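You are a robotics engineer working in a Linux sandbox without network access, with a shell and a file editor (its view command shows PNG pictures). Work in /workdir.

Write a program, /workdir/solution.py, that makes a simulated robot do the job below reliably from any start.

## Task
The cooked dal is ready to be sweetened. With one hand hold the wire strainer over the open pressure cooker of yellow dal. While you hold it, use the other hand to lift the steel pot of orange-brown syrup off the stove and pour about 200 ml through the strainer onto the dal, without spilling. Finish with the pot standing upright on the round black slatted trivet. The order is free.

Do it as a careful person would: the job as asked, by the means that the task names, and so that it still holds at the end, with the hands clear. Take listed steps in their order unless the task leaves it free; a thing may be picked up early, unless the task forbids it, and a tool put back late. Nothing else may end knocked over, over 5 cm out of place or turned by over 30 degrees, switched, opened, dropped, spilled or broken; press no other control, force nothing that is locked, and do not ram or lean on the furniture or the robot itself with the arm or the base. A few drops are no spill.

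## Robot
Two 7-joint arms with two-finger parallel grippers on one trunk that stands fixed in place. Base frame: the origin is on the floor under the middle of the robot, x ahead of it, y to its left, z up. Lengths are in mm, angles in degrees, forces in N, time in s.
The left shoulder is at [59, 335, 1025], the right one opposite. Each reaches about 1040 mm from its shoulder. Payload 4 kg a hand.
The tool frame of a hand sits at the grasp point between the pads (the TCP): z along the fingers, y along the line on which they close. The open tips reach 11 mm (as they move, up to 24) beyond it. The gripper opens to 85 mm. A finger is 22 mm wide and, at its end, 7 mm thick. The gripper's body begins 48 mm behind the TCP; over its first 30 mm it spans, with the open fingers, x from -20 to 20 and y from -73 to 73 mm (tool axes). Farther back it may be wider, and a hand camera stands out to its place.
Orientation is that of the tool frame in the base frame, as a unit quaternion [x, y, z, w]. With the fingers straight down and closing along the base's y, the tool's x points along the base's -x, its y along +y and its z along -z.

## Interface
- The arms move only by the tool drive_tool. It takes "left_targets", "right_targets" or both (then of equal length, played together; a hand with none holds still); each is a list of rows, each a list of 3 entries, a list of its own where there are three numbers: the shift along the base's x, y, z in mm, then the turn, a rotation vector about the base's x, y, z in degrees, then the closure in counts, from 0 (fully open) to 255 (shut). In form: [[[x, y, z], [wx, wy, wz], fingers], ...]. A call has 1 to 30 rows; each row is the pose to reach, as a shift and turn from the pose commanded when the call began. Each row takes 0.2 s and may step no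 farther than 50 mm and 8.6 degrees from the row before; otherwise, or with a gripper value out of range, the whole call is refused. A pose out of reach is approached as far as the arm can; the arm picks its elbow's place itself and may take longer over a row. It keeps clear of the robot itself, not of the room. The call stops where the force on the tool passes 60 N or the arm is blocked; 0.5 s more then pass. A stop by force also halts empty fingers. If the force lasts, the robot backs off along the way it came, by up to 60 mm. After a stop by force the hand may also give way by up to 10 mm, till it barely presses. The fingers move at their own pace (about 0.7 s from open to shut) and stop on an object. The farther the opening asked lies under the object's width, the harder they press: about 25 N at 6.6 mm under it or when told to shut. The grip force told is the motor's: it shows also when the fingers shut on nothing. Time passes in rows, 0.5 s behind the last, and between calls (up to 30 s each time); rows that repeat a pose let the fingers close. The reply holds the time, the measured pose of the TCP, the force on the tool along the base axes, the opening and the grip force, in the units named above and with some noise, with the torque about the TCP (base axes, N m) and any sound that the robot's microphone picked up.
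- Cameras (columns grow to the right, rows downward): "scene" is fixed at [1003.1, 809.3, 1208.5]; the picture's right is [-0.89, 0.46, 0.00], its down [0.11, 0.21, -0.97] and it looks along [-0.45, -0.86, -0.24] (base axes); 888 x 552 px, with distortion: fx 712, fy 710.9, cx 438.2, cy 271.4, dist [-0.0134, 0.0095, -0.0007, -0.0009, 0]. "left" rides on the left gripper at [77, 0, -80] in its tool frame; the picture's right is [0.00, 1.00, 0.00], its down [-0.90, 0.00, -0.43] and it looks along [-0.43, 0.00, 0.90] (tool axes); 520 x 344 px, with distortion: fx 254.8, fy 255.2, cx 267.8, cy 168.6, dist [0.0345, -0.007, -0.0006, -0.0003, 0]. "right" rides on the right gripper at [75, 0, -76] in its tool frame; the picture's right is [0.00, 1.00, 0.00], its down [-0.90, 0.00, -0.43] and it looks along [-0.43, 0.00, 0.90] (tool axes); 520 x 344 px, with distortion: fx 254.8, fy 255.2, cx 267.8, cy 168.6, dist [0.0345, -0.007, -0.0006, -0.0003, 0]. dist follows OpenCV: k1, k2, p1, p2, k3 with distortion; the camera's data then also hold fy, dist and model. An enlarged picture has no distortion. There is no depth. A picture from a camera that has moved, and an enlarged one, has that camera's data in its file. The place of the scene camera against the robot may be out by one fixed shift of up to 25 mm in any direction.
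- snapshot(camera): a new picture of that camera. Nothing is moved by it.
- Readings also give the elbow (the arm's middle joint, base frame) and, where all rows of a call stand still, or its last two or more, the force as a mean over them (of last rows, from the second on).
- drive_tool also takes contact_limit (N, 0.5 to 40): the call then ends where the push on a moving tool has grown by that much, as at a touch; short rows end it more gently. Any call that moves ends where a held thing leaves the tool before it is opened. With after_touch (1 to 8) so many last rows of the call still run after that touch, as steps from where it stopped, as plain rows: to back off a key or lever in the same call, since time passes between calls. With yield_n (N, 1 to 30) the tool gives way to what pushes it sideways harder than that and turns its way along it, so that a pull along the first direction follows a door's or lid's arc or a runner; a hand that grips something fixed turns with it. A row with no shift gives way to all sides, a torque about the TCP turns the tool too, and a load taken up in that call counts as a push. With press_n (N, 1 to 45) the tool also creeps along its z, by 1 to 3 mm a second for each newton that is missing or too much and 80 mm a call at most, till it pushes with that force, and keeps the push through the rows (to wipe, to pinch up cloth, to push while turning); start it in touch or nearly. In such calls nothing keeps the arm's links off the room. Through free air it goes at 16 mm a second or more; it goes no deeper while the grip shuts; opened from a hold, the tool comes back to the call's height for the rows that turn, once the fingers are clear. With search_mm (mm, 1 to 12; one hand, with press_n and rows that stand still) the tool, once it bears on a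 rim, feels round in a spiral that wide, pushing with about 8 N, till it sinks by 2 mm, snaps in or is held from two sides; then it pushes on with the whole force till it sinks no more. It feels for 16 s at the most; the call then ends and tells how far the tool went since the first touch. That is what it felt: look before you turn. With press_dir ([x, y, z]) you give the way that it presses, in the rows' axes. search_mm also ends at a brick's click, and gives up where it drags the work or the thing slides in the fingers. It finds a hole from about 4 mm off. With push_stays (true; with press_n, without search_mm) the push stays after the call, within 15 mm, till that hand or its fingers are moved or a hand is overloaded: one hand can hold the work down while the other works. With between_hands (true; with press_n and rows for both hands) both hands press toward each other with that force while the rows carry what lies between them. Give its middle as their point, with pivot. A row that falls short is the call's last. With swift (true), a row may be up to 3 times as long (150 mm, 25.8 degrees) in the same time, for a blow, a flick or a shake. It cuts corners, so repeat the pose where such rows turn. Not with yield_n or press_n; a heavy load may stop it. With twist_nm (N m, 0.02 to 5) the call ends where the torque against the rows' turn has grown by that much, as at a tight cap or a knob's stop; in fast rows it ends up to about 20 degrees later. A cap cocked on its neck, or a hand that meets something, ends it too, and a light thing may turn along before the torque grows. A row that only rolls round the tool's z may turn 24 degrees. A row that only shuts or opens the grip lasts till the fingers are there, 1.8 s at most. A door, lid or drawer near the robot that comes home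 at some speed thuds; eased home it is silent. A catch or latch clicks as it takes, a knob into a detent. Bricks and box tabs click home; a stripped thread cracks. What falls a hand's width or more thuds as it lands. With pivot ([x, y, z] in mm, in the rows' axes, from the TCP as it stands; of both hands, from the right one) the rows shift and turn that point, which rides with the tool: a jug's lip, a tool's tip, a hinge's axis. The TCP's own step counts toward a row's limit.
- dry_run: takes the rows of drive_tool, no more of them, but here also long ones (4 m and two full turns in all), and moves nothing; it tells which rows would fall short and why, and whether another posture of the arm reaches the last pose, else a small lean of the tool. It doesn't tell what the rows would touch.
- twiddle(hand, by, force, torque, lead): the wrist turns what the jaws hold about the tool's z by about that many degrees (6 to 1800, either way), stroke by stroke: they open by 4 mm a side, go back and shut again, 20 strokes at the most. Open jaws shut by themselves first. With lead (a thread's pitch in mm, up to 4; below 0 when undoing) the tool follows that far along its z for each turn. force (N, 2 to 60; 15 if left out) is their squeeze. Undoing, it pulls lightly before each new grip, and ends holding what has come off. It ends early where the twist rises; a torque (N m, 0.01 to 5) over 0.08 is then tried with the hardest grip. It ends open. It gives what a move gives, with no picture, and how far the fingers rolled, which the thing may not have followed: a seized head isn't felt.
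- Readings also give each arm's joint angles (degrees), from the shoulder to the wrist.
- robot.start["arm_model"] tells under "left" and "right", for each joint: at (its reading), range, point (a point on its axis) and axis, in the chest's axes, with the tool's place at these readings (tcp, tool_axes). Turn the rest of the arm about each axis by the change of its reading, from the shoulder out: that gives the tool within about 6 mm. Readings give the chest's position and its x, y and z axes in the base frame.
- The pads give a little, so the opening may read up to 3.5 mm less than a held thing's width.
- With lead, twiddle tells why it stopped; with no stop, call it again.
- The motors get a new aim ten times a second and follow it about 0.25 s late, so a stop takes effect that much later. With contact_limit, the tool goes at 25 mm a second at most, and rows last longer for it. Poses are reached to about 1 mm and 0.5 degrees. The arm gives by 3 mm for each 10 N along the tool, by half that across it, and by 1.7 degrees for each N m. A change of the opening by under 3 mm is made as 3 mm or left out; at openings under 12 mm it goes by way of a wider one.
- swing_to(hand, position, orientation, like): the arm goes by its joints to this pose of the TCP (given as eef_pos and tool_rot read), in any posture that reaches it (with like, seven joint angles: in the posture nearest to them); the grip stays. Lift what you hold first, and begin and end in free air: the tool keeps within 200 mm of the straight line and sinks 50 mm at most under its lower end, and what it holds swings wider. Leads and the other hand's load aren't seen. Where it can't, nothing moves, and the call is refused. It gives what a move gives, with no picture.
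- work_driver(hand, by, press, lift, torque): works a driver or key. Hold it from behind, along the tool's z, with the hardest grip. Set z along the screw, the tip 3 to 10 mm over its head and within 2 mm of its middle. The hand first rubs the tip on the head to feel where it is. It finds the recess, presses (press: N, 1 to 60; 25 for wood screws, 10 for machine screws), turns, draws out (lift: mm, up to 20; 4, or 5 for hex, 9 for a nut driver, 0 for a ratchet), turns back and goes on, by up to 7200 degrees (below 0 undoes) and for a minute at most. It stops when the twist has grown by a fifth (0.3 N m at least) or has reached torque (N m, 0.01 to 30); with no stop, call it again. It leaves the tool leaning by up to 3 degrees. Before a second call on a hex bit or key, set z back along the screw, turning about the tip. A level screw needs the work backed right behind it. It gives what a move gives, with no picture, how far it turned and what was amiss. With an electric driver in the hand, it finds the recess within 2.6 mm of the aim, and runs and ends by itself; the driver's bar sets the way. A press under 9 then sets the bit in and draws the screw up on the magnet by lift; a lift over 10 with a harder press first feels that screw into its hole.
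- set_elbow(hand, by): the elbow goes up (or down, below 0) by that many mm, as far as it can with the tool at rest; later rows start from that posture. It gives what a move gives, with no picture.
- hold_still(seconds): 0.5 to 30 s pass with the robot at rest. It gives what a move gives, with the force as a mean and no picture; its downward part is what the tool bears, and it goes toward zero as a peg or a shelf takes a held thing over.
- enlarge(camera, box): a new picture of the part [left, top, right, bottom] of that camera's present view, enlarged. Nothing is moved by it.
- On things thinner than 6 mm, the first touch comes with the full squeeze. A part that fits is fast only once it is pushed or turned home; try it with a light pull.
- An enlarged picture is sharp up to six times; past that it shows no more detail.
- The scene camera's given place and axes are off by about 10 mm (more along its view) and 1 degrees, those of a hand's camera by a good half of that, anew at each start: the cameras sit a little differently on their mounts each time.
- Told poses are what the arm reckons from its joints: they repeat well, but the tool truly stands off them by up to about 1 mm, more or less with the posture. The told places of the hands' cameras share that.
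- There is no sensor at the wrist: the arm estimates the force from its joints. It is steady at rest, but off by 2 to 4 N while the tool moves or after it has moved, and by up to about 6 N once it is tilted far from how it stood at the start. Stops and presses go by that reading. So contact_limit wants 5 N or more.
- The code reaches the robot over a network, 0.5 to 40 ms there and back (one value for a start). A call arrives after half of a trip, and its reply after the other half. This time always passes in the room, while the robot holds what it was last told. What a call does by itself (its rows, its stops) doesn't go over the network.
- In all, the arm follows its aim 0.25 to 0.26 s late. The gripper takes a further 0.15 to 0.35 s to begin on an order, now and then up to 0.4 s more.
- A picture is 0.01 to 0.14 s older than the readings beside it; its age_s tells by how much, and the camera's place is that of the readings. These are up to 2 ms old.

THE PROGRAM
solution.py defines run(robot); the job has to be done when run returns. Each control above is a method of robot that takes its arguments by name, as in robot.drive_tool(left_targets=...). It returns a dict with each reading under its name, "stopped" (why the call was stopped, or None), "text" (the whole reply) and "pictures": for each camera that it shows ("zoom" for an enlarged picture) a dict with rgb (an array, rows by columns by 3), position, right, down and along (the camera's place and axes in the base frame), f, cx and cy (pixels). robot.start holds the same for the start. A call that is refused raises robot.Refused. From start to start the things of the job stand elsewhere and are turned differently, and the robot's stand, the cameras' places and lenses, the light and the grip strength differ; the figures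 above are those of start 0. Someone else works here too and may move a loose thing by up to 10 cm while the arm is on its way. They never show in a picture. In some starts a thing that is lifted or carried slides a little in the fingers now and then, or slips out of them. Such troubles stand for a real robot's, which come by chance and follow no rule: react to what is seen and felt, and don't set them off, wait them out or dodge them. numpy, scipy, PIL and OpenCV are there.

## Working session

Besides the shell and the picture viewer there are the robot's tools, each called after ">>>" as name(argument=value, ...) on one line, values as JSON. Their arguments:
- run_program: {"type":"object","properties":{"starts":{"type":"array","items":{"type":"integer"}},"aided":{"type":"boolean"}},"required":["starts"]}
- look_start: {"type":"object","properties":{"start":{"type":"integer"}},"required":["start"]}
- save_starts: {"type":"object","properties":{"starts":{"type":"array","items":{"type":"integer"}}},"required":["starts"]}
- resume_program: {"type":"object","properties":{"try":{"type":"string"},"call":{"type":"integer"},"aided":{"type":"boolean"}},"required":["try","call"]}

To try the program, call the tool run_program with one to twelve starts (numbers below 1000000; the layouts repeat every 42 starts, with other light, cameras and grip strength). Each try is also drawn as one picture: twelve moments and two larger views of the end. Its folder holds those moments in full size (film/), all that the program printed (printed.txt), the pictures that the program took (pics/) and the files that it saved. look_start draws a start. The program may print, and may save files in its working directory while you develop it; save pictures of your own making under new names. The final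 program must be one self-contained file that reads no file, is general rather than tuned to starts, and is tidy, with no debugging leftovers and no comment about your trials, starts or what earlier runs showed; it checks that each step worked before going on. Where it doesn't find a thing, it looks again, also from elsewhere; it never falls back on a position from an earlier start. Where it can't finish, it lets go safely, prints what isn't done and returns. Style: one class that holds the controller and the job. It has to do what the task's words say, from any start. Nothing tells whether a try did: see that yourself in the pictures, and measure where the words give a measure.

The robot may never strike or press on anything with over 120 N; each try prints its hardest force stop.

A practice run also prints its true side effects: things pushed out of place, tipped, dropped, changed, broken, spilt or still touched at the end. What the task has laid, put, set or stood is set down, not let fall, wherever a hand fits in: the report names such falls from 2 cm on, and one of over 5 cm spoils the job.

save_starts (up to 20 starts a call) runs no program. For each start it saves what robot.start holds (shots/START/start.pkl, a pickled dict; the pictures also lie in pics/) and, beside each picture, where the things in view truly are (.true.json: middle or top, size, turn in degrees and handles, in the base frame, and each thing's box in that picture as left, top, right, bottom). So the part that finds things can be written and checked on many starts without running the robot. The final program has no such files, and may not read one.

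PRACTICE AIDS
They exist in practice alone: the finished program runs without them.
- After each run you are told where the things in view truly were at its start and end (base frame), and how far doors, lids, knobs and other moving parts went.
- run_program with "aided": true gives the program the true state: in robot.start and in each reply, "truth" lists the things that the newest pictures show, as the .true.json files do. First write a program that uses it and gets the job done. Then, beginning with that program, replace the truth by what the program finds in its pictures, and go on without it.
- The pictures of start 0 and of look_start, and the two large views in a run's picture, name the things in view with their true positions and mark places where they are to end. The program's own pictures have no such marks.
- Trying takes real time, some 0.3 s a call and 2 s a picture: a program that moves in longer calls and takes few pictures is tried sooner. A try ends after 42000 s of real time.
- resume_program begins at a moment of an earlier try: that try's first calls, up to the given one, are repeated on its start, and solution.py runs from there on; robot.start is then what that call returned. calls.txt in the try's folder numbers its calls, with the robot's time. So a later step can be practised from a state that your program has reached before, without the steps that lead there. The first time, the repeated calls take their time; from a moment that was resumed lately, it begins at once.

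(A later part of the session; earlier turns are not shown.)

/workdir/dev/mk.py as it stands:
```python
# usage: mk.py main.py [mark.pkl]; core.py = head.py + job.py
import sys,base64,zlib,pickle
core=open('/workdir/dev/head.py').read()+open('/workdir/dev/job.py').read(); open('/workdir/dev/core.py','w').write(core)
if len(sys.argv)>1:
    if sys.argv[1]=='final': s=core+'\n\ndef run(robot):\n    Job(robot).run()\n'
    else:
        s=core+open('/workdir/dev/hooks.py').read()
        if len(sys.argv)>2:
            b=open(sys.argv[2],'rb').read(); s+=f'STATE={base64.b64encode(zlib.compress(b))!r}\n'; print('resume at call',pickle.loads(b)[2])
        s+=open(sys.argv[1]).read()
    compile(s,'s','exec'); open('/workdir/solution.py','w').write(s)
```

>>> run_program(starts=[39,34,3,0,27,24,14], aided=true)

```text
start 39: the program ran to its end; ended at 206 s after 99 calls; force stops 0; side effects: spilled 84 ml or g; strainer was pushed out of place; syrup pot is still touched; strainer is still touched; something was spilt; picture: runs/025_start39/film.png
truly, at the start (base frame, mm): wire strainer middle [510.0, 132.0, 824.0], turned -90.0 degrees; steel pot middle [919.0, 50.0, 982.0], turned -90.0 degrees; pressure cooker middle [604.0, -306.0, 858.0], turned -89.0 degrees; trivet middle [681.0, 381.0, 808.0], turned -21.0 degrees
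truly, at the end (base frame, mm): wire strainer middle [602.0, -189.0, 920.0], turned 90.0 degrees; steel pot middle [488.0, -381.0, 1077.0], turned -31.0 degrees; pressure cooker middle [604.0, -306.0, 858.0], turned -89.0 degrees; trivet middle [681.0, 381.0, 808.0], turned -21.0 degrees; rear burner knob middle [770.0, -175.0, 855.0], turned to 0.0 degrees (shut 0.0, open 170.0); left burner knob middle [770.0, -10.0, 855.0], turned to 0.0 degrees (shut 0.0, open 170.0); right burner knob middle [770.0, -340.0, 855.0], turned to 0.0 degrees (shut 0.0, open 170.0); burner head middle [919.0, 50.0, 918.0], turned -90.0 degrees; pan support middle [922.0, 46.0, 924.0], turned -85.0 degrees; burner head middle [919.0, -400.0, 918.0], turned -90.0 degrees; pan support middle [919.0, -400.0, 924.0], turned -90.0 degrees; burner head middle [1025.0, -175.0, 918.0], turned -90.0 degrees; pan support middle [1025.0, -176.0, 924.0], turned -90.0 degrees
truly, parts that move: left burner knob turns from 0 (shut) to 170 (open) degrees: 0 at the start, 0 to 0 on the way, 0 at the end; rear burner knob turns from 0 (shut) to 170 (open) degrees: 0 at the start, 0 to 0 on the way, 0 at the end; right burner knob turns from 0 (shut) to 170 (open) degrees: 0 at the start, 0 to 0 on the way, 0 at the end; tongs arm turns from 0 (shut) to 32 (open) degrees: 9 at the start, 9 to 9 on the way, 9 at the end
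Trouble: the pot slipped out of the fingers.
STOP ready to pour

start 34: the program ran to its end; ended at 366 s after 170 calls; force stops 0; side effects: spilled 51 ml or g; strainer was pushed out of place; syrup pot is still touched; strainer is still touched; something was spilt; picture: runs/025_start34/film.png
truly, at the start (base frame, mm): wire strainer middle [484.0, 20.0, 824.0], turned 135.0 degrees; steel pot middle [869.0, 0.0, 982.0], turned -90.0 degrees; pressure cooker middle [560.0, -377.0, 858.0], turned -86.0 degrees; trivet middle [635.0, 302.0, 808.0], turned -155.0 degrees
truly, at the end (base frame, mm): wire strainer middle [554.0, -259.0, 919.0], turned 90.0 degrees; steel pot middle [417.0, -435.0, 1098.0], turned -44.0 degrees; pressure cooker middle [560.0, -377.0, 858.0], turned -86.0 degrees; trivet middle [635.0, 302.0, 808.0], turned -155.0 degrees; rear burner knob middle [720.0, -225.0, 855.0], turned to 0.0 degrees (shut 0.0, open 170.0); right burner knob middle [720.0, -390.0, 855.0], turned to 0.0 degrees (shut 0.0, open 170.0); left burner knob middle [720.0, -60.0, 855.0], turned to 0.0 degrees (shut 0.0, open 170.0); burner head middle [869.0, -450.0, 918.0], turned -90.0 degrees; pan support middle [869.0, -450.0, 924.0], turned -90.0 degrees; pan support middle [871.0, -2.0, 924.0], turned -89.0 degrees; burner head middle [871.0, -1.0, 918.0], turned -90.0 degrees; burner head middle [975.0, -225.0, 918.0], turned -90.0 degrees; pan support middle [975.0, -226.0, 924.0], turned -90.0 degrees
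truly, parts that move: rear burner knob turns from 0 (shut) to 170 (open) degrees: 0 at the start, 0 to 0 on the way, 0 at the end; right burner knob turns from 0 (shut) to 170 (open) degrees: 0 at the start, 0 to 0 on the way, 0 at the end; left burner knob turns from 0 (shut) to 170 (open) degrees: 0 at the start, 0 to 0 on the way, 0 at the end; tongs arm turns from 0 (shut) to 32 (open) degrees: 9 at the start, 9 to 9 on the way, 9 at the end; right vessel cupboard door turns from 0 (shut) to 108 (open) degrees: 0 at the start, 0 to 0 on the way, 0 at the end
Trouble: the strainer is no longer where it was.
Trouble: the pot slipped out of the fingers.
Trouble: the pot was not between the fingers.
Trouble: the pot was not between the fingers.
STOP ready to pour

start 3: the program ran to its end; ended at 629 s after 311 calls; force stops 0; side effects: spilled 36 ml or g; something was spilt; picture: runs/025_start3/film.png
truly, at the start (base frame, mm): wire strainer middle [478.0, 280.0, 824.0], turned 4.0 degrees; steel pot middle [819.0, -50.0, 982.0], turned -90.0 degrees; pressure cooker middle [463.0, -452.0, 858.0], turned -92.0 degrees; trivet middle [588.0, 87.0, 808.0], turned -2.0 degrees; rear burner knob middle [670.0, -275.0, 855.0], turned to 0.0 degrees (shut 0.0, open 170.0); left burner knob middle [670.0, -110.0, 855.0], turned to 0.0 degrees (shut 0.0, open 170.0)
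truly, at the end (base frame, mm): wire strainer middle [477.0, 280.0, 824.0], turned 4.0 degrees; steel pot middle [568.0, 92.0, 852.0], turned -92.0 degrees; pressure cooker middle [463.0, -452.0, 858.0], turned -92.0 degrees; trivet middle [588.0, 87.0, 808.0], turned -2.0 degrees; left burner knob middle [670.0, -110.0, 855.0], turned to 0.0 degrees (shut 0.0, open 170.0); serving spoon middle [501.0, 597.0, 810.0], turned -91.0 degrees; burner head middle [819.0, -50.0, 918.0], turned -90.0 degrees; pan support middle [820.0, -54.0, 924.0], turned -89.0 degrees; small steel bowl middle [810.0, 455.0, 819.0], turned -90.0 degrees; pot tongs middle [764.0, 217.0, 805.0], turned -82.0 degrees; tongs arm middle [783.0, 205.0, 807.0], turned to 9.0 degrees (shut 0.0, open 32.0)
truly, parts that move: rear burner knob turns from 0 (shut) to 170 (open) degrees: 0 at the start, 0 to 0 on the way, 0 at the end; left burner knob turns from 0 (shut) to 170 (open) degrees: 0 at the start, 0 to 0 on the way, 0 at the end; right burner knob turns from 0 (shut) to 170 (open) degrees: 0 at the start, 0 to 0 on the way, 0 at the end; tongs arm turns from 0 (shut) to 32 (open) degrees: 9 at the start, 9 to 9 on the way, 9 at the end
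Trouble: the strainer did not follow the fingers.
Trouble: the strainer is no longer where it was.
Trouble: the strainer did not follow the fingers.
Trouble: the pot slipped out of the fingers.
Trouble: the right arm was stopped in row 3 (right hand): the held thing left the tool; the commanded pose is now the measured one.
Trouble: the pot is no longer where it was.
Trouble: the pot is no longer where it was.
Trouble: the strainer has turned in the fingers.
Trouble: the pot is no longer where it was.
Trouble: the pot is no longer where it was.
Poured about 0 ml.
Not done: pouring the syrup.

start 0: the program ran to its end; ended at 204 s after 105 calls; force stops 0; side effects: syrup pot tipped; spilled 39 ml or g; strainer was pushed out of place; strainer is still touched; syrup pot was dropped, not set down; something was spilt; picture: runs/025_start0/film.png
truly, at the start (base frame, mm): wire strainer middle [507.0, 272.0, 824.0], turned -95.0 degrees; steel pot middle [919.0, 50.0, 982.0], turned -90.0 degrees; pressure cooker middle [585.0, -170.0, 858.0], turned 97.0 degrees; trivet middle [695.0, 188.0, 808.0], turned -85.0 degrees
truly, at the end (base frame, mm): wire strainer middle [498.0, 393.0, 1040.0], turned 90.0 degrees; steel pot middle [573.0, -256.0, 881.0], turned -55.0 degrees; pressure cooker middle [584.0, -173.0, 858.0], turned 97.0 degrees; trivet middle [695.0, 188.0, 808.0], turned -85.0 degrees
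truly, parts that move: left burner knob turns from 0 (shut) to 170 (open) degrees: 0 at the start, 0 to 0 on the way, 0 at the end; rear burner knob turns from 0 (shut) to 170 (open) degrees: 0 at the start, 0 to 0 on the way, 0 at the end; right burner knob turns from 0 (shut) to 170 (open) degrees: 0 at the start, 0 to 0 on the way, 0 at the end; tongs arm turns from 0 (shut) to 32 (open) degrees: 9 at the start, 9 to 9 on the way, 9 at the end
Trouble: the strainer was not between the fingers.
Trouble: the right arm was stopped in row 8 (right hand): the held thing left the tool; the commanded pose is now the measured one.
Trouble: the pot slipped out of the fingers.
Trouble: the pot is off the burner, so no finger fits under it.
Trouble: the pot is off the burner, so no finger fits under it.
STOP watchdog

start 27: the program ran to its end; ended at 173 s after 87 calls; force stops 0; side effects: syrup pot tipped; spilled 142 ml or g; strainer was pushed out of place; strainer is still touched; something was spilt; picture: runs/025_start27/film.png
truly, at the start (base frame, mm): wire strainer middle [510.0, 132.0, 824.0], turned -90.0 degrees; steel pot middle [919.0, 50.0, 982.0], turned -90.0 degrees; pressure cooker middle [600.0, -164.0, 858.0], turned -90.0 degrees; trivet middle [691.0, 182.0, 808.0], turned -58.0 degrees; left burner knob middle [770.0, -10.0, 855.0], turned to 0.0 degrees (shut 0.0, open 170.0); rear burner knob middle [770.0, -175.0, 855.0], turned to 0.0 degrees (shut 0.0, open 170.0)
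truly, at the end (base frame, mm): wire strainer middle [505.0, 388.0, 1037.0], turned 90.0 degrees; steel pot middle [519.0, -286.0, 877.0], turned -36.0 degrees; pressure cooker middle [600.0, -163.0, 858.0], turned -90.0 degrees; trivet middle [691.0, 182.0, 808.0], turned -58.0 degrees
truly, parts that move: left burner knob turns from 0 (shut) to 170 (open) degrees: 0 at the start, 0 to 0 on the way, 0 at the end; rear burner knob turns from 0 (shut) to 170 (open) degrees: 0 at the start, 0 to 0 on the way, 0 at the end; right burner knob turns from 0 (shut) to 170 (open) degrees: 0 at the start, 0 to 0 on the way, 0 at the end; tongs arm turns from 0 (shut) to 32 (open) degrees: 9 at the start, 9 to 9 on the way, 9 at the end
Trouble: the pot slipped out of the fingers.
Trouble: cannot find the pot.
STOP watchdog

start 24: the program ran to its end; ended at 372 s after 172 calls; force stops 0; side effects: strainer was pushed out of place; picture: runs/025_start24/film.png
truly, at the start (base frame, mm): wire strainer middle [410.0, 132.0, 824.0], turned -90.0 degrees; steel pot middle [819.0, 50.0, 982.0], turned -90.0 degrees; pressure cooker middle [500.0, -164.0, 858.0], turned -90.0 degrees; trivet middle [577.0, 162.0, 808.0], turned 169.0 degrees; left burner knob middle [670.0, -10.0, 855.0], turned to 0.0 degrees (shut 0.0, open 170.0); rear burner knob middle [670.0, -175.0, 855.0], turned to 0.0 degrees (shut 0.0, open 170.0)
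truly, at the end (base frame, mm): wire strainer middle [426.0, 285.0, 814.0], turned -104.0 degrees; steel pot middle [570.0, 160.0, 852.0], turned -120.0 degrees; pressure cooker middle [500.0, -164.0, 858.0], turned -90.0 degrees; trivet middle [577.0, 162.0, 808.0], turned 169.0 degrees; rear burner knob middle [670.0, -175.0, 855.0], turned to 0.0 degrees (shut 0.0, open 170.0); left burner knob middle [670.0, -10.0, 855.0], turned to 0.0 degrees (shut 0.0, open 170.0); right burner knob middle [670.0, -340.0, 855.0], turned to 0.0 degrees (shut 0.0, open 170.0); pot tongs middle [764.0, 317.0, 805.0], turned -82.0 degrees; burner head middle [819.0, 50.0, 918.0], turned -90.0 degrees; pan support middle [820.0, 48.0, 924.0], turned -90.0 degrees; tongs arm middle [783.0, 305.0, 807.0], turned to 9.0 degrees (shut 0.0, open 32.0)
truly, parts that move: left burner knob turns from 0 (shut) to 170 (open) degrees: 0 at the start, 0 to 0 on the way, 0 at the end; rear burner knob turns from 0 (shut) to 170 (open) degrees: 0 at the start, 0 to 0 on the way, 0 at the end; right burner knob turns from 0 (shut) to 170 (open) degrees: 0 at the start, 0 to 0 on the way, 0 at the end; tongs arm turns from 0 (shut) to 32 (open) degrees: 9 at the start, 9 to 9 on the way, 9 at the end
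Trouble: the strainer lay where the hand has no room.
Trouble: the strainer lay where the hand has no room.
Trouble: the strainer lay where the hand has no room.
Trouble: the strainer lay where the hand has no room.
Trouble: the strainer lay where the hand has no room.
Trouble: the strainer lay where the hand has no room.
Trouble: the strainer lay where the hand has no room.
Trouble: the strainer lay where the hand has no room.
Trouble: the strainer lay where the hand has no room.
Trouble: the strainer lay where the hand has no room.
Poured about 0 ml.
Not done: pouring the syrup.

start 14: the program ran to its end; ended at 361 s after 171 calls; force stops 0; side effects: strainer was pushed out of place; picture: runs/025_start14/film.png
truly, at the start (base frame, mm): wire strainer middle [410.0, 132.0, 824.0], turned -90.0 degrees; steel pot middle [819.0, 50.0, 982.0], turned -90.0 degrees; pressure cooker middle [500.0, -164.0, 858.0], turned -90.0 degrees; trivet middle [592.0, 321.0, 808.0], turned 26.0 degrees; left burner knob middle [670.0, -10.0, 855.0], turned to 0.0 degrees (shut 0.0, open 170.0); rear burner knob middle [670.0, -175.0, 855.0], turned to 0.0 degrees (shut 0.0, open 170.0)
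truly, at the end (base frame, mm): wire strainer middle [408.0, 278.0, 814.0], turned -105.0 degrees; steel pot middle [593.0, 320.0, 852.0], turned -100.0 degrees; pressure cooker middle [500.0, -164.0, 858.0], turned -90.0 degrees; trivet middle [592.0, 321.0, 808.0], turned 26.0 degrees; rear burner knob middle [670.0, -175.0, 855.0], turned to 0.0 degrees (shut 0.0, open 170.0); left burner knob middle [670.0, -10.0, 855.0], turned to 0.0 degrees (shut 0.0, open 170.0); right burner knob middle [670.0, -340.0, 855.0], turned to 0.0 degrees (shut 0.0, open 170.0); pot tongs middle [764.0, 317.0, 805.0], turned -82.0 degrees; tongs arm middle [783.0, 305.0, 807.0], turned to 9.0 degrees (shut 0.0, open 32.0); burner head middle [819.0, 50.0, 918.0], turned -90.0 degrees; pan support middle [820.0, 47.0, 924.0], turned -90.0 degrees
truly, parts that move: left burner knob turns from 0 (shut) to 170 (open) degrees: 0 at the start, 0 to 0 on the way, 0 at the end; rear burner knob turns from 0 (shut) to 170 (open) degrees: 0 at the start, 0 to 0 on the way, 0 at the end; right burner knob turns from 0 (shut) to 170 (open) degrees: 0 at the start, 0 to 0 on the way, 0 at the end; tongs arm turns from 0 (shut) to 32 (open) degrees: 9 at the start, 9 to 9 on the way, 9 at the end
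Trouble: the strainer lay where the hand has no room.
Trouble: the strainer lay where the hand has no room.
Trouble: the strainer lay where the hand has no room.
Trouble: the strainer lay where the hand has no room.
Trouble: the strainer lay where the hand has no room.
Trouble: the strainer lay where the hand has no room.
Trouble: the strainer lay where the hand has no room.
Trouble: the strainer lay where the hand has no room.
Trouble: the strainer lay where the hand has no room.
Trouble: the strainer lay where the hand has no room.
Poured about 0 ml.
Not done: pouring the syrup.
```

```bash
cd /workdir && python3 dev/mk.py final && for s in 24 14; do echo == $s; cut -c1-220 runs/025_start$s/log.txt | head -60; done
```

```text
== 24
[0 t0 r0] mode {'drag', 'stage'}
[15 t29 r33] cal | pot err [-0.   0.6  0.5] yaw 0 tilt 0.0/0
[15 t29 r33] gauge 498
[17 t32 r38] find | cook err [0.4 0.5 0.1] yaw -0 tilt 0.0/0
[29 t58 r68] cal | stra err [ 0.4  0.1 -1.9] yaw 0 tilt 0.1/0
[32 t62 r73] find | triv err [ 1.5 -1.  -2.3] yaw 0 tilt 0.0/0
[32 t62 r73] MARK 032_survey
[36 t69 r80] still True 0.91 | stra err [ 0.7  1.2 -1.9] yaw 0 tilt 0.1/0
[39 t73 r84] still True 0.82 | stra err [ 0.9  2.3 -1.9] yaw 0 tilt 0.1/0
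[42 t77 r90] seat True q1.00 tip0.6 off0.5 d1.0mm [0.4 0.5] w13.6 g21 | stra err [-0.8  1.6 -2.1] yaw 1 tilt 0.5/1
[42 t77 r90] MARK 042_take_strainer
[43 t77 r90] seat True q0.95 tip1.1 off0.6 d0.7mm [0.1 0.6] w13.6 g21 | stra err [-0.8  1.6 -1.4] yaw 1 tilt 1.0/1
[45 t80 r97] seat True q1.00 tip1.4 off0.7 d0.4mm [0.  0.3] w13.6 g21 | stra err [-0.6  1.9 -2.6] yaw 1 tilt 0.6/1
[47 t82 r101] seat True q0.98 tip1.2 off0.8 d0.5mm [ 0.  -0.3] w13.6 g21 | stra err [-0.1  1.8 -4.7] yaw 1 tilt 0.2/1
[55 t95 r113] find | stra err [ 0.7 -0.6 -1.9] yaw 0 tilt 0.0/0
[55 t95 r113] MARK 055_return_strainer
[63 t116 r162] find | stra err [ -0.4  -8.6 -25.7] yaw 0 tilt 14.0/14
[72 t133 r187] cal | stra err [ -0.5  -7.6 -23.2] yaw 0 tilt 14.0/14
[72 t133 r187] gap -29 | stra err [ -0.5  -7.6 -23.2] yaw 0 tilt 14.0/14
[72 t133 r187] MARK astray
[75 t138 r192] find | stra err [ -0.1  -7.2 -24.6] yaw 0 tilt 14.0/14
[84 t155 r213] cal | stra err [ -0.3  -7.1 -22.9] yaw 0 tilt 14.1/14
[89 t170 r229] TROUBLE f>take_strainer the strainer lay where the hand has no room
[95 t187 r249] TROUBLE f>take_strainer the strainer lay where the hand has no room
[101 t205 r267] TROUBLE f>take_strainer the strainer lay where the hand has no room
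[107 t223 r285] TROUBLE f>take_strainer the strainer lay where the hand has no room
[113 t241 r306] TROUBLE f>take_strainer the strainer lay where the hand has no room
[119 t258 r324] TROUBLE f>take_strainer the strainer lay where the hand has no room
[125 t275 r340] TROUBLE f>take_strainer the strainer lay where the hand has no room
[132 t294 r359] TROUBLE f>take_strainer the strainer lay where the hand has no room
[138 t312 r376] TROUBLE f>take_strainer the strainer lay where the hand has no room
[144 t331 r393] TROUBLE f>take_strainer the strainer lay where the hand has no room
[149 t339 r403] still True 0.68 | pot err [1.1 0.7 0.8] yaw 0 tilt 0.0/0
[152 t343 r407] still True 0.68 | pot err [1.2 1.5 1. ] yaw 0 tilt 0.0/0
[155 t348 r438] seat True q0.42 tip1.0 off0.7 d1.2mm [-0.7  0.8] w15.2 g21 | pot err [ 1.   1.2 -1.2] yaw 0 tilt 1.2/1
[155 t348 r438] MARK 155_pinch_pot
[157 t352 r448] still True 0.75 | triv err [-0.4  3.  -2.2] yaw 0 tilt 0.0/0
[158 t352 r450] seat True q0.50 tip1.4 off0.6 d0.5mm [-0.4  0.1] w15.2 g21 | pot err [ 0.1  1.4 -2.1] yaw 0 tilt 1.6/1
[160 t356 r457] seat True q0.93 tip0.8 off1.7 d0.9mm [ 0.4 -1.3] w15.2 g20 | pot err [ 0.9  0.  -3.7] yaw 0 tilt 1.3/2
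[162 t358 r462] seat True q0.94 tip0.5 off1.3 d0.8mm [ 0.6 -0. ] w15.2 g21 | pot err [ 1.3  0.3 -1.4] yaw 0 tilt 0.7/1
[163 t358 r462] still True 0.45 | triv err [ 1.1  3.  -2.2] yaw 0 tilt 0.0/0
[170 t371 r487] MARK 170_set_pot_down
[171 t371 r488] ontrivet 1.00 [-8.1 -4.3 76.6] tilt 0.1 | pot err [-0.3  1.   0.2] yaw 0 tilt 0.2/0 | triv err [ 1.1  3.  -2.2] yaw 0 tilt 0.0/0
[172 t372 r489] MARK run
== 14
[0 t0 r0] mode {'stage', 'drag'}
[15 t28 r31] cal | pot err [-1.1 -0.3  2.4] yaw 0 tilt 0.1/0
[15 t28 r31] gauge 488
[17 t32 r36] find | cook err [0.9 0.6 2.5] yaw -0 tilt 0.0/0
[29 t54 r65] cal | stra err [-0.4  0.3 -1. ] yaw -0 tilt 0.1/0
[32 t59 r70] find | triv err [-0.2 -0.4 -2.8] yaw 0 tilt 0.0/0
[32 t59 r70] MARK 032_survey
[36 t66 r76] still True 0.94 | stra err [ 0.3  1.5 -1. ] yaw -0 tilt 0.1/0
[39 t70 r80] still True 0.88 | stra err [ 0.5  2.1 -1. ] yaw -0 tilt 0.1/0
[42 t74 r86] seat True q0.91 tip0.8 off0.1 d1.1mm [-0.   0.8] w13.5 g40 | stra err [-0.1  1.3  0.1] yaw 0 tilt 0.7/0
[42 t74 r86] MARK 042_take_strainer
[43 t74 r86] seat True q0.87 tip0.8 off0.2 d0.2mm [-0. -0.] w13.5 g40 | stra err [-0.   1.2 -0. ] yaw 0 tilt 0.6/0
[45 t77 r90] seat True q1.00 tip1.1 off0.3 d0.4mm [0.  0.3] w13.5 g40 | stra err [ 0.   1.2 -0.4] yaw 0 tilt 0.9/0
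[47 t79 r96] seat True q0.98 tip0.9 off0.4 d0.2mm [-0.  -0.1] w13.5 g40 | stra err [-0.2  1.5 -3.9] yaw -0 tilt 0.2/1
[55 t92 r109] find | stra err [-0.3  0.  -0.6] yaw -1 tilt 0.0/0
[55 t92 r109] MARK 055_return_strainer
[63 t113 r156] find | stra err [ -1.6  -7.4 -24.8] yaw -1 tilt 14.0/14
[72 t130 r181] cal | stra err [ -0.2  -7.7 -22.9] yaw -1 tilt 14.1/14
[72 t130 r181] gap -29 | stra err [ -0.2  -7.7 -22.9] yaw -1 tilt 14.1/14
[72 t130 r181] MARK astray
[75 t134 r187] find | stra err [  0.3  -7.6 -23.7] yaw -1 tilt 14.0/14
[84 t151 r207] cal | stra err [ -0.4  -7.7 -22. ] yaw -1 tilt 14.3/14
[89 t166 r223] TROUBLE f>take_strainer the strainer lay where the hand has no room
[95 t182 r243] TROUBLE f>take_strainer the strainer lay where the hand has no room
[101 t199 r259] TROUBLE f>take_strainer the strainer lay where the hand has no room
[107 t216 r278] TROUBLE f>take_strainer the strainer lay where the hand has no room
[113 t233 r295] TROUBLE f>take_strainer the strainer lay where the hand has no room
[119 t249 r312] TROUBLE f>take_strainer the strainer lay where the hand has no room
[125 t266 r329] TROUBLE f>take_strainer the strainer lay where the hand has no room
[132 t285 r347] TROUBLE f>take_strainer the strainer lay where the hand has no room
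[138 t303 r364] TROUBLE f>take_strainer the strainer lay where the hand has no room
[144 t320 r380] TROUBLE f>take_strainer the strainer lay where the hand has no room
[149 t329 r391] still True 0.76 | pot err [-0.2 -0.   1. ] yaw 0 tilt 0.0/0
[152 t333 r396] still True 0.67 | pot err [0.1 0.5 1. ] yaw 0 tilt 0.0/0
[155 t338 r404] seat True q0.40 tip1.4 off1.1 d1.7mm [ 0.8 -1.1] w15.2 g39 | pot err [0.5 0.1 1.3] yaw 0 tilt 1.1/0
[155 t338 r404] MARK 155_pinch_pot
[157 t342 r413] still True 0.92 | triv err [ 1.   4.3 -2.5] yaw 0 tilt 0.0/0
[158 t342 r413] seat True q0.51 tip2.3 off1.4 d1.3mm [ 0.7 -0.7] w15.2 g40 | pot err [0.5 0.9 1.9] yaw 0 tilt 2.0/0
[160 t347 r422] seat True q0.97 tip0.3 off0.9 d2.7mm [-1.2  1.6] w15.2 g40 | pot err [ 1.9  1.1 -3.6] yaw 0 tilt 1.7/2
[162 t349 r426] seat True q0.96 tip0.3 off0.7 d0.2mm [0.  0.1] w15.2 g40 | pot err [-0.3  0.5  0.3] yaw 0 tilt 0.3/0
[163 t349 r426] still True 0.57 | triv err [ 1.4  2.9 -2.5] yaw 0 tilt 0.0/0
[169 t360 r438] MARK 169_set_pot_down
[170 t360 r439] ontrivet 0.99 [ 0.1 -4.  80.3] tilt 0.6 | pot err [-1.5  0.9  0.4] yaw 0 tilt 0.1/0 | triv err [ 1.4  2.9 -2.5] yaw 0 tilt 0.0/0
[171 t361 r440] MARK run
```

View /workdir/runs/025_start24/film.png

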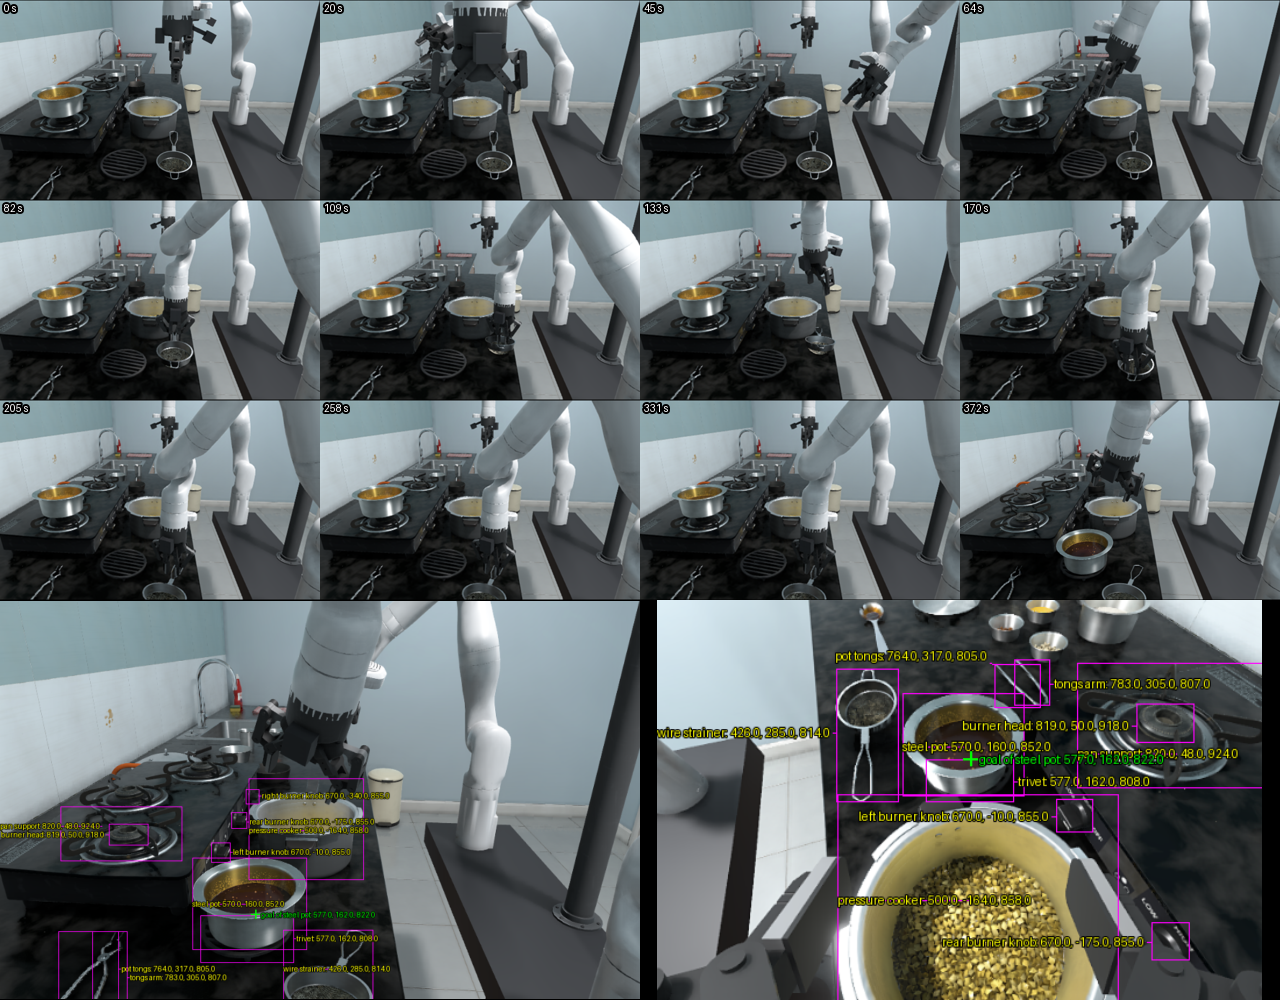

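```bash
cd /workdir && for s in 39 34 3 0 27; do echo == $s; grep -n -A7 loosened runs/025_start$s/log.txt | cut -c1-200 | head -14; done; echo; sed -n 84,96p runs/025_start24/trace.txt | cut -c1-220
```

```text
== 39
17:[57 t118 r270] loosened w81.2 | pot err [-14.6  -1.7  -8.2] yaw 0 tilt 0.7/24
18-[58 t118 r273] seat False q-0.18 tip0.0 off0.0 d0.0mm [0. 0.] w81.2 g24 | pot err [-14.6  -1.7  -8.2] yaw 0 tilt 0.7/24
19-[60 t122 r398] TROUBLE f>clamp_pot>lift_off>feel_toward>drive>check_loads the pot slipped out of the fingers
20-[68 t145 r754] find | pot err [-1.9  0.3  2.3] yaw 0 tilt 0.0/0
21-[77 t159 r785] cal | pot err [-1.5 -1.   1.7] yaw 0 tilt 0.1/0
22-[79 t171 r801] plan heading 50 handle 100
23-[81 t174 r807] seat True q0.96 tip10.3 off0.5 d5.7mm [ 0.  -4.1] w14.0 g24 | stra err [ -0.9   0.9 -12.6] yaw -0 tilt 4.0/4
24-[84 t180 r816] still True 0.83 | pot err [-3.6 -0.2  0.1] yaw 0 tilt 0.0/0
== 34
21:[76 t159 r377] loosened w0.0 | pot err [-48.   -1.6  47.5] yaw 0 tilt 0.3/0
22-[77 t159 r380] seat False q0.36 tip134.0 off0.9 d130.7mm [  -0. -134.] w0.0 g16 | pot err [-176.5  -15.5   28.4] yaw 0 tilt 133.8/0
23-[78 t161 r458] TROUBLE f>clamp_pot>lift_off>feel_toward>drive>check_loads the pot slipped out of the fingers
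24-[86 t184 r719] find | pot err [ 0.  -0.7  1.5] yaw 0 tilt 0.0/0
25-[95 t197 r747] cal | pot err [ 1.9  0.9 -2. ] yaw 0 tilt 0.1/0
26-[97 t208 r764] plan heading 40 handle 90
27-[99 t211 r771] seat True q0.87 tip12.8 off0.8 d3.8mm [-0.1 -2.9] w14.1 g20 | stra err [ 1.   1.5 -8.4] yaw 0 tilt 2.7/2
28-[102 t216 r780] still True 0.76 | pot err [ 0.4  0.8 -0.7] yaw 0 tilt 0.0/0
== 3
33:[127 t233 r372] loosened w82.5 | pot err [-11.8  -0.3  -8.2] yaw 0 tilt 0.5/25
34-[128 t233 r374] seat False q-0.29 tip0.0 off0.0 d0.0mm [0. 0.] w82.5 g34 | pot err [-11.8  -0.3  -8.2] yaw 0 tilt 0.5/25
35-[130 t236 r488] TROUBLE f>clamp_pot>lift_off>feel_toward>drive>check_loads the pot slipped out of the fingers
36-[133 t242 r695] TROUBLE f>clamp_pot>find_anew>find>find>rise>lift_to>pass_by>move>drive the right arm was stopped in row 3 (right hand): the held thing left the tool; the commanded pose is now the 
37-[138 t259 r772] find | pot err [-9.4 -1.7  5.1] yaw 0 tilt 0.0/4
38-[147 t274 r801] cal | pot err [-1.7  0.3 -3.5] yaw 0 tilt 0.3/4
39-[149 t284 r817] plan heading 40 handle 80
40-[151 t288 r823] seat True q0.88 tip13.7 off0.5 d6.3mm [ 0.  -4.7] w14.1 g39 | stra err [  0.    1.1 -16.2] yaw -1 tilt 4.7/4
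== 0
25:[82 t160 r505] loosened w85.5 | pot err [-10.6  -7.2  -4.7] yaw 0 tilt 5.6/27
26-[83 t160 r512] seat False q0.10 tip1.4 off0.9 d0.0mm [0. 0.] w85.5 g20 | pot err [-10.6  -7.2  -4.7] yaw 0 tilt 5.6/27
27-[85 t162 r731] seat False q-0.03 tip1.4 off0.9 d0.0mm [0. 0.] w85.5 g20 | pot err [-10.7  -7.3  -4.7] yaw 0 tilt 5.6/27
28-[87 t167 r1220] TROUBLE f>line_up>f>return_pot>carry_over>travel>pass_by>move>drive the right arm was stopped in row 8 (right hand): the held thing left the tool; the commanded pose is now the meas
29-[87 t167 r1221] plan heading 50 handle 100
30-[88 t172 r1732] TROUBLE f>line_up>make_way>travel>pass_by>move>drive>check_loads the pot slipped out of the fingers
31-[94 t191 r3483] find | pot err [ -6.9  -6.4 -61.8] yaw 0 tilt 0.0/38
32-[94 t191 r3483] TROUBLE f>clamp_pot the pot is off the burner, so no finger fits under it
== 27
20:[60 t127 r706] loosened w0.0 | pot err [50.7  9.  79.7] yaw 0 tilt 0.4/73
21-[61 t127 r713] seat False q0.19 tip0.8 off1.4 d0.0mm [0. 0.] w0.0 g27 | pot err [50.7  9.  79.7] yaw 0 tilt 0.4/73
22-[62 t129 r950] TROUBLE f>line_up>f>return_pot>stand_back>carry_strainer_over>carry_over>travel>pass_by>move>drive>check_loads the pot slipped out of the fingers
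23-[80 t164 r3783] TROUBLE f>clamp_pot>find_anew>find>find>search cannot find the pot
24-[87 t173 r4533] MARK fail

84 enlar l find_anew>calibrate>calibrate>look>look n0 t0.0 real1.0 p[0] q[0] wNone gNone F[0] 
85 drive l rise>lift_to>pass_by>move>drive n2 t156.2 real1.2 p[ 404.7   62.3 1088.8] q[ -4  19 -40  83  -5  77 112] w85.2 g0.0 F[-1.   0.5 -0.7] 
86 drive l take_strainer>draw_strainer_clear>pass_by>move>drive n6 t157.9 real1.5 p[ 386.5   67.6 1049.4] q[ 16  18 -32  87  10  78  66] w23.9 g0.0 F[ 1.1  0.  -0.2] 
87 drive l f>take_strainer>draw_strainer_clear>move>drive n9 t160.2 real2.1 p[386.1  67.8 894.8] q[ 18  28 -28 104  16  52  60] w23.9 g0.0 F[0.3 0.3 1. ] 
88 drive l f>take_strainer>draw_strainer_clear>feel_toward>drive n6 t162.6 real3.1 p[386.4  67.8 850. ] q[ 20  32 -26 107  20  45  57] w23.9 g0.1 F[-0.1  0.5  0. ] 
89 drive l f>take_strainer>draw_strainer_clear>feel_toward>drive n17 t169.5 real7.8 p[418.2 225.2 850.7] q[ -4  28 -28 116  20  40  78] w23.6 g0.1 F[ 0.9 -2.4 -0.9] 
90 drive l rise>lift_to>pass_by>move>drive n7 t171.4 real3.1 p[ 417.   224.5 1087.7] q[-12  10 -34  89   6  82  92] w23.9 g0.1 F[-0.1  0.6 -1.2] 
91 drive l sweeten>f>take_strainer>rise>set_fingers n1 t172.9 real1.2 p[ 417.4  224.6 1087.9] q[-12  11 -34  89   6  82  92] w85.2 g0.1 F[-0.5  0.4 -0.7] 
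92 drive l take_strainer>draw_strainer_clear>pass_by>move>drive n5 t175.2 real1.8 p[ 387.7   68.5 1050.7] q[ 11  20 -38  86  12  78  64] w23.6 g0.1 F[-0.9 -0.1 -1.2] 
93 drive l f>take_strainer>draw_strainer_clear>move>drive n9 t177.6 real2.2 p[385.7  68.5 894.7] q[ 15  29 -34 104  20  53  56] w23.6 g0.0 F[-0.3 -0.1  0.3] 
94 drive l f>take_strainer>draw_strainer_clear>feel_toward>drive n6 t179.9 real2.6 p[386.9  67.5 850.1] q[ 17  34 -32 107  23  46  54] w23.6 g0.1 F[-0.7 -0.3 -0.4] 
95 drive l f>take_strainer>draw_strainer_clear>feel_toward>drive n17 t186.8 real9.3 p[417.4 224.3 851. ] q[ -8  29 -33 116  24  42  75] w23.6 g0.0 F[-1.5 -2.1  3.2] 
96 drive l rise>lift_to>pass_by>move>drive n7 t189.5 real2.8 p[ 417.2  223.6 1087.1] q[-16  12 -41  89   8  82  89] w23.6 g0.0 F[ 0.  -0.2 -1.3] 
```

```bash
cd /workdir && cut -c1-200 runs/024_start81/log.txt | sed -n 1,70p; cat dev/cl.py
```

```text
[15 t28 r34] cal | pot err [-0.5  1.1  0.2] yaw 0 tilt 0.1/0
[15 t28 r34] gauge 501
[17 t32 r38] find | cook err [0.2 0.8 0.1] yaw -1 tilt 0.0/0
[29 t53 r67] cal | stra err [ 0.   0.4 -0.6] yaw 0 tilt 0.1/0
[32 t59 r74] find | triv err [ 1.   1.  -1.1] yaw 0 tilt 0.0/0
[32 t59 r74] MARK 032_survey
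[36 t66 r81] still True 0.88 | stra err [-0.1  0.1 -0.4] yaw 0 tilt 0.1/0
[39 t69 r85] still True 0.82 | stra err [-0.7  1.5 -0.4] yaw 0 tilt 0.1/0
[42 t73 r91] seat True q0.88 tip1.1 off0.3 d1.4mm [0.  1.1] w13.5 g45 | stra err [-0.2 -1.9  0.4] yaw 0 tilt 1.2/0
[42 t73 r91] MARK 042_take_strainer
[48 t82 r106] find | stra err [ -0.4  -6.5 -20. ] yaw 1 tilt 14.0/14
[50 t84 r109] find | stra err [ -0.6  -7.8 -20. ] yaw 1 tilt 14.0/14
[59 t99 r127] cal | stra err [ -0.7  -7.1 -19.4] yaw 1 tilt 14.1/14
[63 t106 r135] still True 0.90 | stra err [ -1.5  -7.5 -19.5] yaw 1 tilt 14.1/14
[66 t109 r140] still True 0.86 | stra err [ -1.   -6.7 -19.1] yaw 1 tilt 14.1/14
[69 t113 r146] seat True q0.94 tip8.6 off0.5 d12.1mm [ 0.  -8.6] w14.0 g45 | stra err [ 0.6 -1.8 11.3] yaw -0 tilt 5.4/1
[72 t119 r156] TROUBLE return_strainer>f>take_strainer>lift_off the strainer did not follow the fingers
[76 t125 r162] find | stra err [  0.8  -7.5 -19.7] yaw -0 tilt 14.0/14
[78 t126 r165] find | stra err [  0.7  -7.2 -19.6] yaw -0 tilt 14.0/14
[87 t143 r185] cal | stra err [  0.5  -7.7 -20. ] yaw -0 tilt 14.1/14
[91 t149 r192] still True 0.89 | stra err [ -0.1  -7.3 -19.9] yaw -0 tilt 14.1/14
[94 t152 r197] still True 0.83 | stra err [ -0.5  -6.6 -19.7] yaw -0 tilt 14.1/14
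[97 t156 r204] seat True q0.88 tip0.3 off0.3 d0.3mm [-0.3  0.2] w13.5 g45 | stra err [ -0.1  -8.  -20.6] yaw -0 tilt 14.5/14
[97 t156 r204] MARK 097_take_strainer
[97 t156 r204] TROUBLE return_strainer the strainer did not lie as before
[98 t156 r205] seat True q0.88 tip0.3 off0.5 d0.3mm [-0.1 -0.1] w13.5 g45 | stra err [ -0.3  -8.  -20.9] yaw -0 tilt 14.4/14
[101 t161 r211] seat True q0.94 tip0.4 off0.6 d0.4mm [-0.   0.2] w13.5 g45 | stra err [-0.1  0.2 -1.4] yaw -0 tilt 0.5/1
[103 t163 r215] seat True q1.00 tip0.4 off0.6 d0.3mm [-0.  -0.1] w13.5 g45 | stra err [-0.6  0.6 -2.7] yaw -0 tilt 0.2/1
[111 t176 r229] find | stra err [ 0.2 -0.3 -0.6] yaw -0 tilt 0.0/0
[111 t176 r229] MARK 111_return_strainer
[113 t177 r232] find | stra err [ 0.9 -0.2 -0.8] yaw -0 tilt 0.0/0
[122 t193 r250] cal | stra err [ 0.6  0.2 -1.1] yaw -0 tilt 0.1/0
[126 t198 r256] still True 0.88 | stra err [-0.1  0.8 -0.9] yaw -0 tilt 0.1/0
[129 t202 r263] still True 0.84 | stra err [-0.   2.1 -0.9] yaw -0 tilt 0.1/0
[132 t206 r269] seat True q0.92 tip1.1 off0.3 d1.4mm [0.  1.1] w13.5 g45 | stra err [-0.   0.1  0.9] yaw -0 tilt 1.2/0
[132 t206 r269] MARK 132_take_strainer
[138 t215 r280] find | stra err [-1.2  0.9 -1.7] yaw 1 tilt 0.0/0
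[140 t217 r283] find | stra err [ 0.1  0.9 -0.9] yaw 1 tilt 0.0/0
[149 t233 r303] cal | stra err [-1.1  0.2 -0.8] yaw 1 tilt 0.0/0
[153 t239 r309] still True 0.91 | stra err [-1.4  0.8 -0.7] yaw 1 tilt 0.0/0
[156 t242 r313] still True 0.80 | stra err [-2.1  2.  -0.5] yaw 1 tilt 0.0/0
[159 t246 r322] seat True q1.00 tip5.0 off0.3 d7.0mm [-0.3 -5. ] w13.5 g45 | stra err [ -0.2   1.1 -18.8] yaw -0 tilt 5.1/5
[159 t246 r322] MARK 159_take_strainer
[159 t246 r322] TROUBLE return_strainer the strainer did not lie as before
[160 t246 r323] seat True q1.00 tip5.0 off0.5 d0.3mm [-0.1 -0.1] w13.5 g45 | stra err [ -0.3   1.  -19. ] yaw -0 tilt 5.2/5
[163 t251 r329] seat True q0.91 tip11.1 off0.5 d8.4mm [-0.1 -6.1] w14.0 g45 | stra err [ -0.1   0.4 -23.1] yaw -1 tilt 6.0/6
[164 t253 r332] TROUBLE return_strainer>lay_strainer>pass_by>move>drive>check_loads the strainer slipped out of the fingers
[168 t258 r340] find | stra err [  1.1  -8.7 -20.2] yaw 1 tilt 14.0/14
[170 t260 r343] find | stra err [  0.3  -8.5 -20.3] yaw 1 tilt 14.0/14
[179 t276 r364] cal | stra err [  0.2  -8.4 -20.8] yaw 1 tilt 14.2/14
[183 t282 r370] still True 0.90 | stra err [ -0.6  -7.  -20.3] yaw 1 tilt 14.2/14
[186 t286 r378] still True 0.83 | stra err [ -1.2  -6.5 -20.1] yaw 1 tilt 14.2/14
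[189 t289 r384] seat True q0.94 tip0.7 off0.4 d0.9mm [-0.3 -0.6] w14.0 g44 | stra err [  0.3  -7.3 -21.2] yaw 0 tilt 13.5/14
[189 t289 r384] MARK 189_take_strainer
[189 t289 r384] TROUBLE return_strainer the strainer did not lie as before
[195 t300 r395] MARK drop
[200 t315 r410] still True 0.93 | pot err [-2.8  0.2 -0.6] yaw 0 tilt 0.0/0
[203 t318 r414] still True 0.81 | pot err [-2.7  0.4 -0.7] yaw 0 tilt 0.0/0
[206 t324 r424] seat True q0.62 tip1.1 off0.9 d1.5mm [-0.  -1.1] w72.5 g44 | pot err [-3.3  0.3 -1.4] yaw 0 tilt 0.8/1
[210 t335 r833] seat False q-0.29 tip1.1 off0.9 d0.0mm [-0.  0.] w80.8 g43 | pot err [-10.5  -6.1  -5.6] yaw 0 tilt 0.3/19
[213 t339 r986] seat False q0.03 tip1.1 off0.9 d0.0mm [-0.  0.] w80.8 g44 | pot err [ 14.6   7.5 -34.3] yaw 0 tilt 25.3/45
[215 t342 r1104] seat False q0.07 tip1.1 off0.9 d0.0mm [-0.  0.] w80.8 g43 | pot err [ 24.9  13.  -44.6] yaw 0 tilt 36.9/56
[218 t347 r1220] end | pot err [ 26.   14.4 -48.2] yaw 0 tilt 39.7/59
[219 t351 r1285] MARK 219_pour
[219 t351 r1285] MARK calib
import sys,glob,re
for pat in sys.argv[1:]:
  for run in sorted(glob.glob(f'runs/{pat}_start*')):
    o=''; last=None; g=[]
    for l in open(run+'/trace.txt'):
        w=l.split(); m=re.search(r' w([0-9.]+) g([-0-9.]+)',l)
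        if w[2]=='r' and m:
            W,G=float(m.group(1)),float(m.group(2))
            if G>10 and W>60:
                g.append(G)
                if last is None or abs(W-last)>0.7:
                    st=w[3].split('>'); k=[x for x in st if x in('set_fingers','lift_off','carry_over','travel','tilt_pot','lower_onto','pour','dry','feel_toward')]
                    o+=f' {w[0]}{k[0][:5] if k else st[-1][:5]}:{W}'; last=W
            else:
                if last is not None: o+=' |' if W>60 else ' LOST|'
                last=None
    if g: print(run[5:],f'g{min(g):.0f}-{max(g):.0f}',o)
```

```bash
cd /workdir && for r in 020 021 022 023 024 025; do python3 dev/cl.py $r | cut -c1-200; done
```

```text
020_start0 g23-24  52set_f:72.3 90carry:73.3
020_start12 g39-40  72set_f:72.5 |
020_start20 g32-36  74set_f:72.0 80carry:70.8 |
020_start25 g35-36  50set_f:72.3 |
020_start3 g33-38  50set_f:71.8 55carry:71.1 |
020_start33 g36-37  51set_f:72.0 |
020_start34 g18-20  73set_f:71.8 82carry:73.0 |
020_start39 g21-23  52set_f:72.0 57carry:71.1 86carry:72.8
020_start77 g26-27  51set_f:72.5 |
020_start8 g27-28  77set_f:72.0 81carry:72.9 |
021_start0 g23-24  54set_f:72.3 145carry:73.3 |
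021_start11 g25-26  53set_f:72.3 |
021_start13 g19-20  52set_f:71.8 |
021_start25 g35-36  51set_f:72.0 |
021_start3 g33-38  52set_f:71.8 57carry:71.1 |
021_start31 g35-36  54set_f:72.4 |
021_start34 g18-19  53set_f:71.8 58carry:73.3 |
021_start50 g25-26  53set_f:72.4 |
021_start60 g39-40  75set_f:72.4 76lift_:78.0 78lift_:74.0 |
021_start81 g40-44  54set_f:72.0 59carry:69.2 61carry:68.5 |
022_start0 g23-24  81set_f:72.3 86carry:73.3 142carry:72.0 |
022_start11 g25-26  53set_f:72.0 57carry:72.8 87pour:72.0 |
022_start13 g18-20  52set_f:72.6 53lift_:71.8 82pour:72.6 113carry:71.8 |
022_start28 g32-35  53set_f:72.0 57carry:71.0 58carry:71.7 |
022_start3 g37-38  79set_f:72.6 80lift_:71.8 175trave:70.3 |
022_start34 g19-20  77set_f:71.8 82carry:83.6 LOST|
022_start50 g25-26  53set_f:72.4 |
022_start60 g40-42  75set_f:72.4 90pour:69.5 |
022_start81 g43-44  107set_f:72.0 112carry:70.5 168carry:68.5 |
022_start9 g35-36  53set_f:72.6 54lift_:71.8 |
023_start0 g23-24  54set_f:72.0 58carry:73.3 87pour:72.3 127carry:71.5 |
023_start12 g39-40  26set_f:72.7 |
023_start13 g18-20  69set_f:72.6 |
023_start14 g38-39  26set_f:72.3 |
023_start24 g18-21  75set_f:71.9 81carry:73.2 |
023_start25 g35-36  26set_f:72.0 |
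023_start27 g34-35  54set_f:72.0 |
023_start39 g22-23  81set_f:72.0 87carry:73.1 |
023_start5 g20-21  106set_f:72.4 |
023_start60 g34-41  54set_f:72.4 59carry:69.2 116carry:66.8 |
023_start81 g37-44  81set_f:72.5 86carry:70.8 142carry:69.2 |
024_start0 g23-25  154set_f:72.3 159trave:73.3 169pour:69.2
024_start13 g18-19  152set_f:72.6
024_start22 g33-38  180set_f:72.4 184carry:71.3
024_start24 g19-20  206set_f:72.5 210carry:73.2
024_start33 g36-37  150set_f:72.3
024_start60 g38-41  116set_f:72.4 121trave:68.8 124pour:68.0
024_start81 g41-44  204set_f:72.5 207carry:83.2 208trave:80.8 219pour:80.0
025_start0 g20-24  75set_f:72.0 80carry:73.3 81set_f:85.5 LOST|
025_start27 g34-35  54set_f:72.4 LOST|
025_start3 g34-38  124set_f:72.6 126lift_:82.5 LOST|
025_start34 g18-20  73set_f:71.8 74lift_:73.0 LOST| 159set_f:72.6 160lift_:71.8 163carry:72.6
025_start39 g22-24  54set_f:72.5 56lift_:81.2 LOST| 88set_f:72.0 93carry:72.8
```

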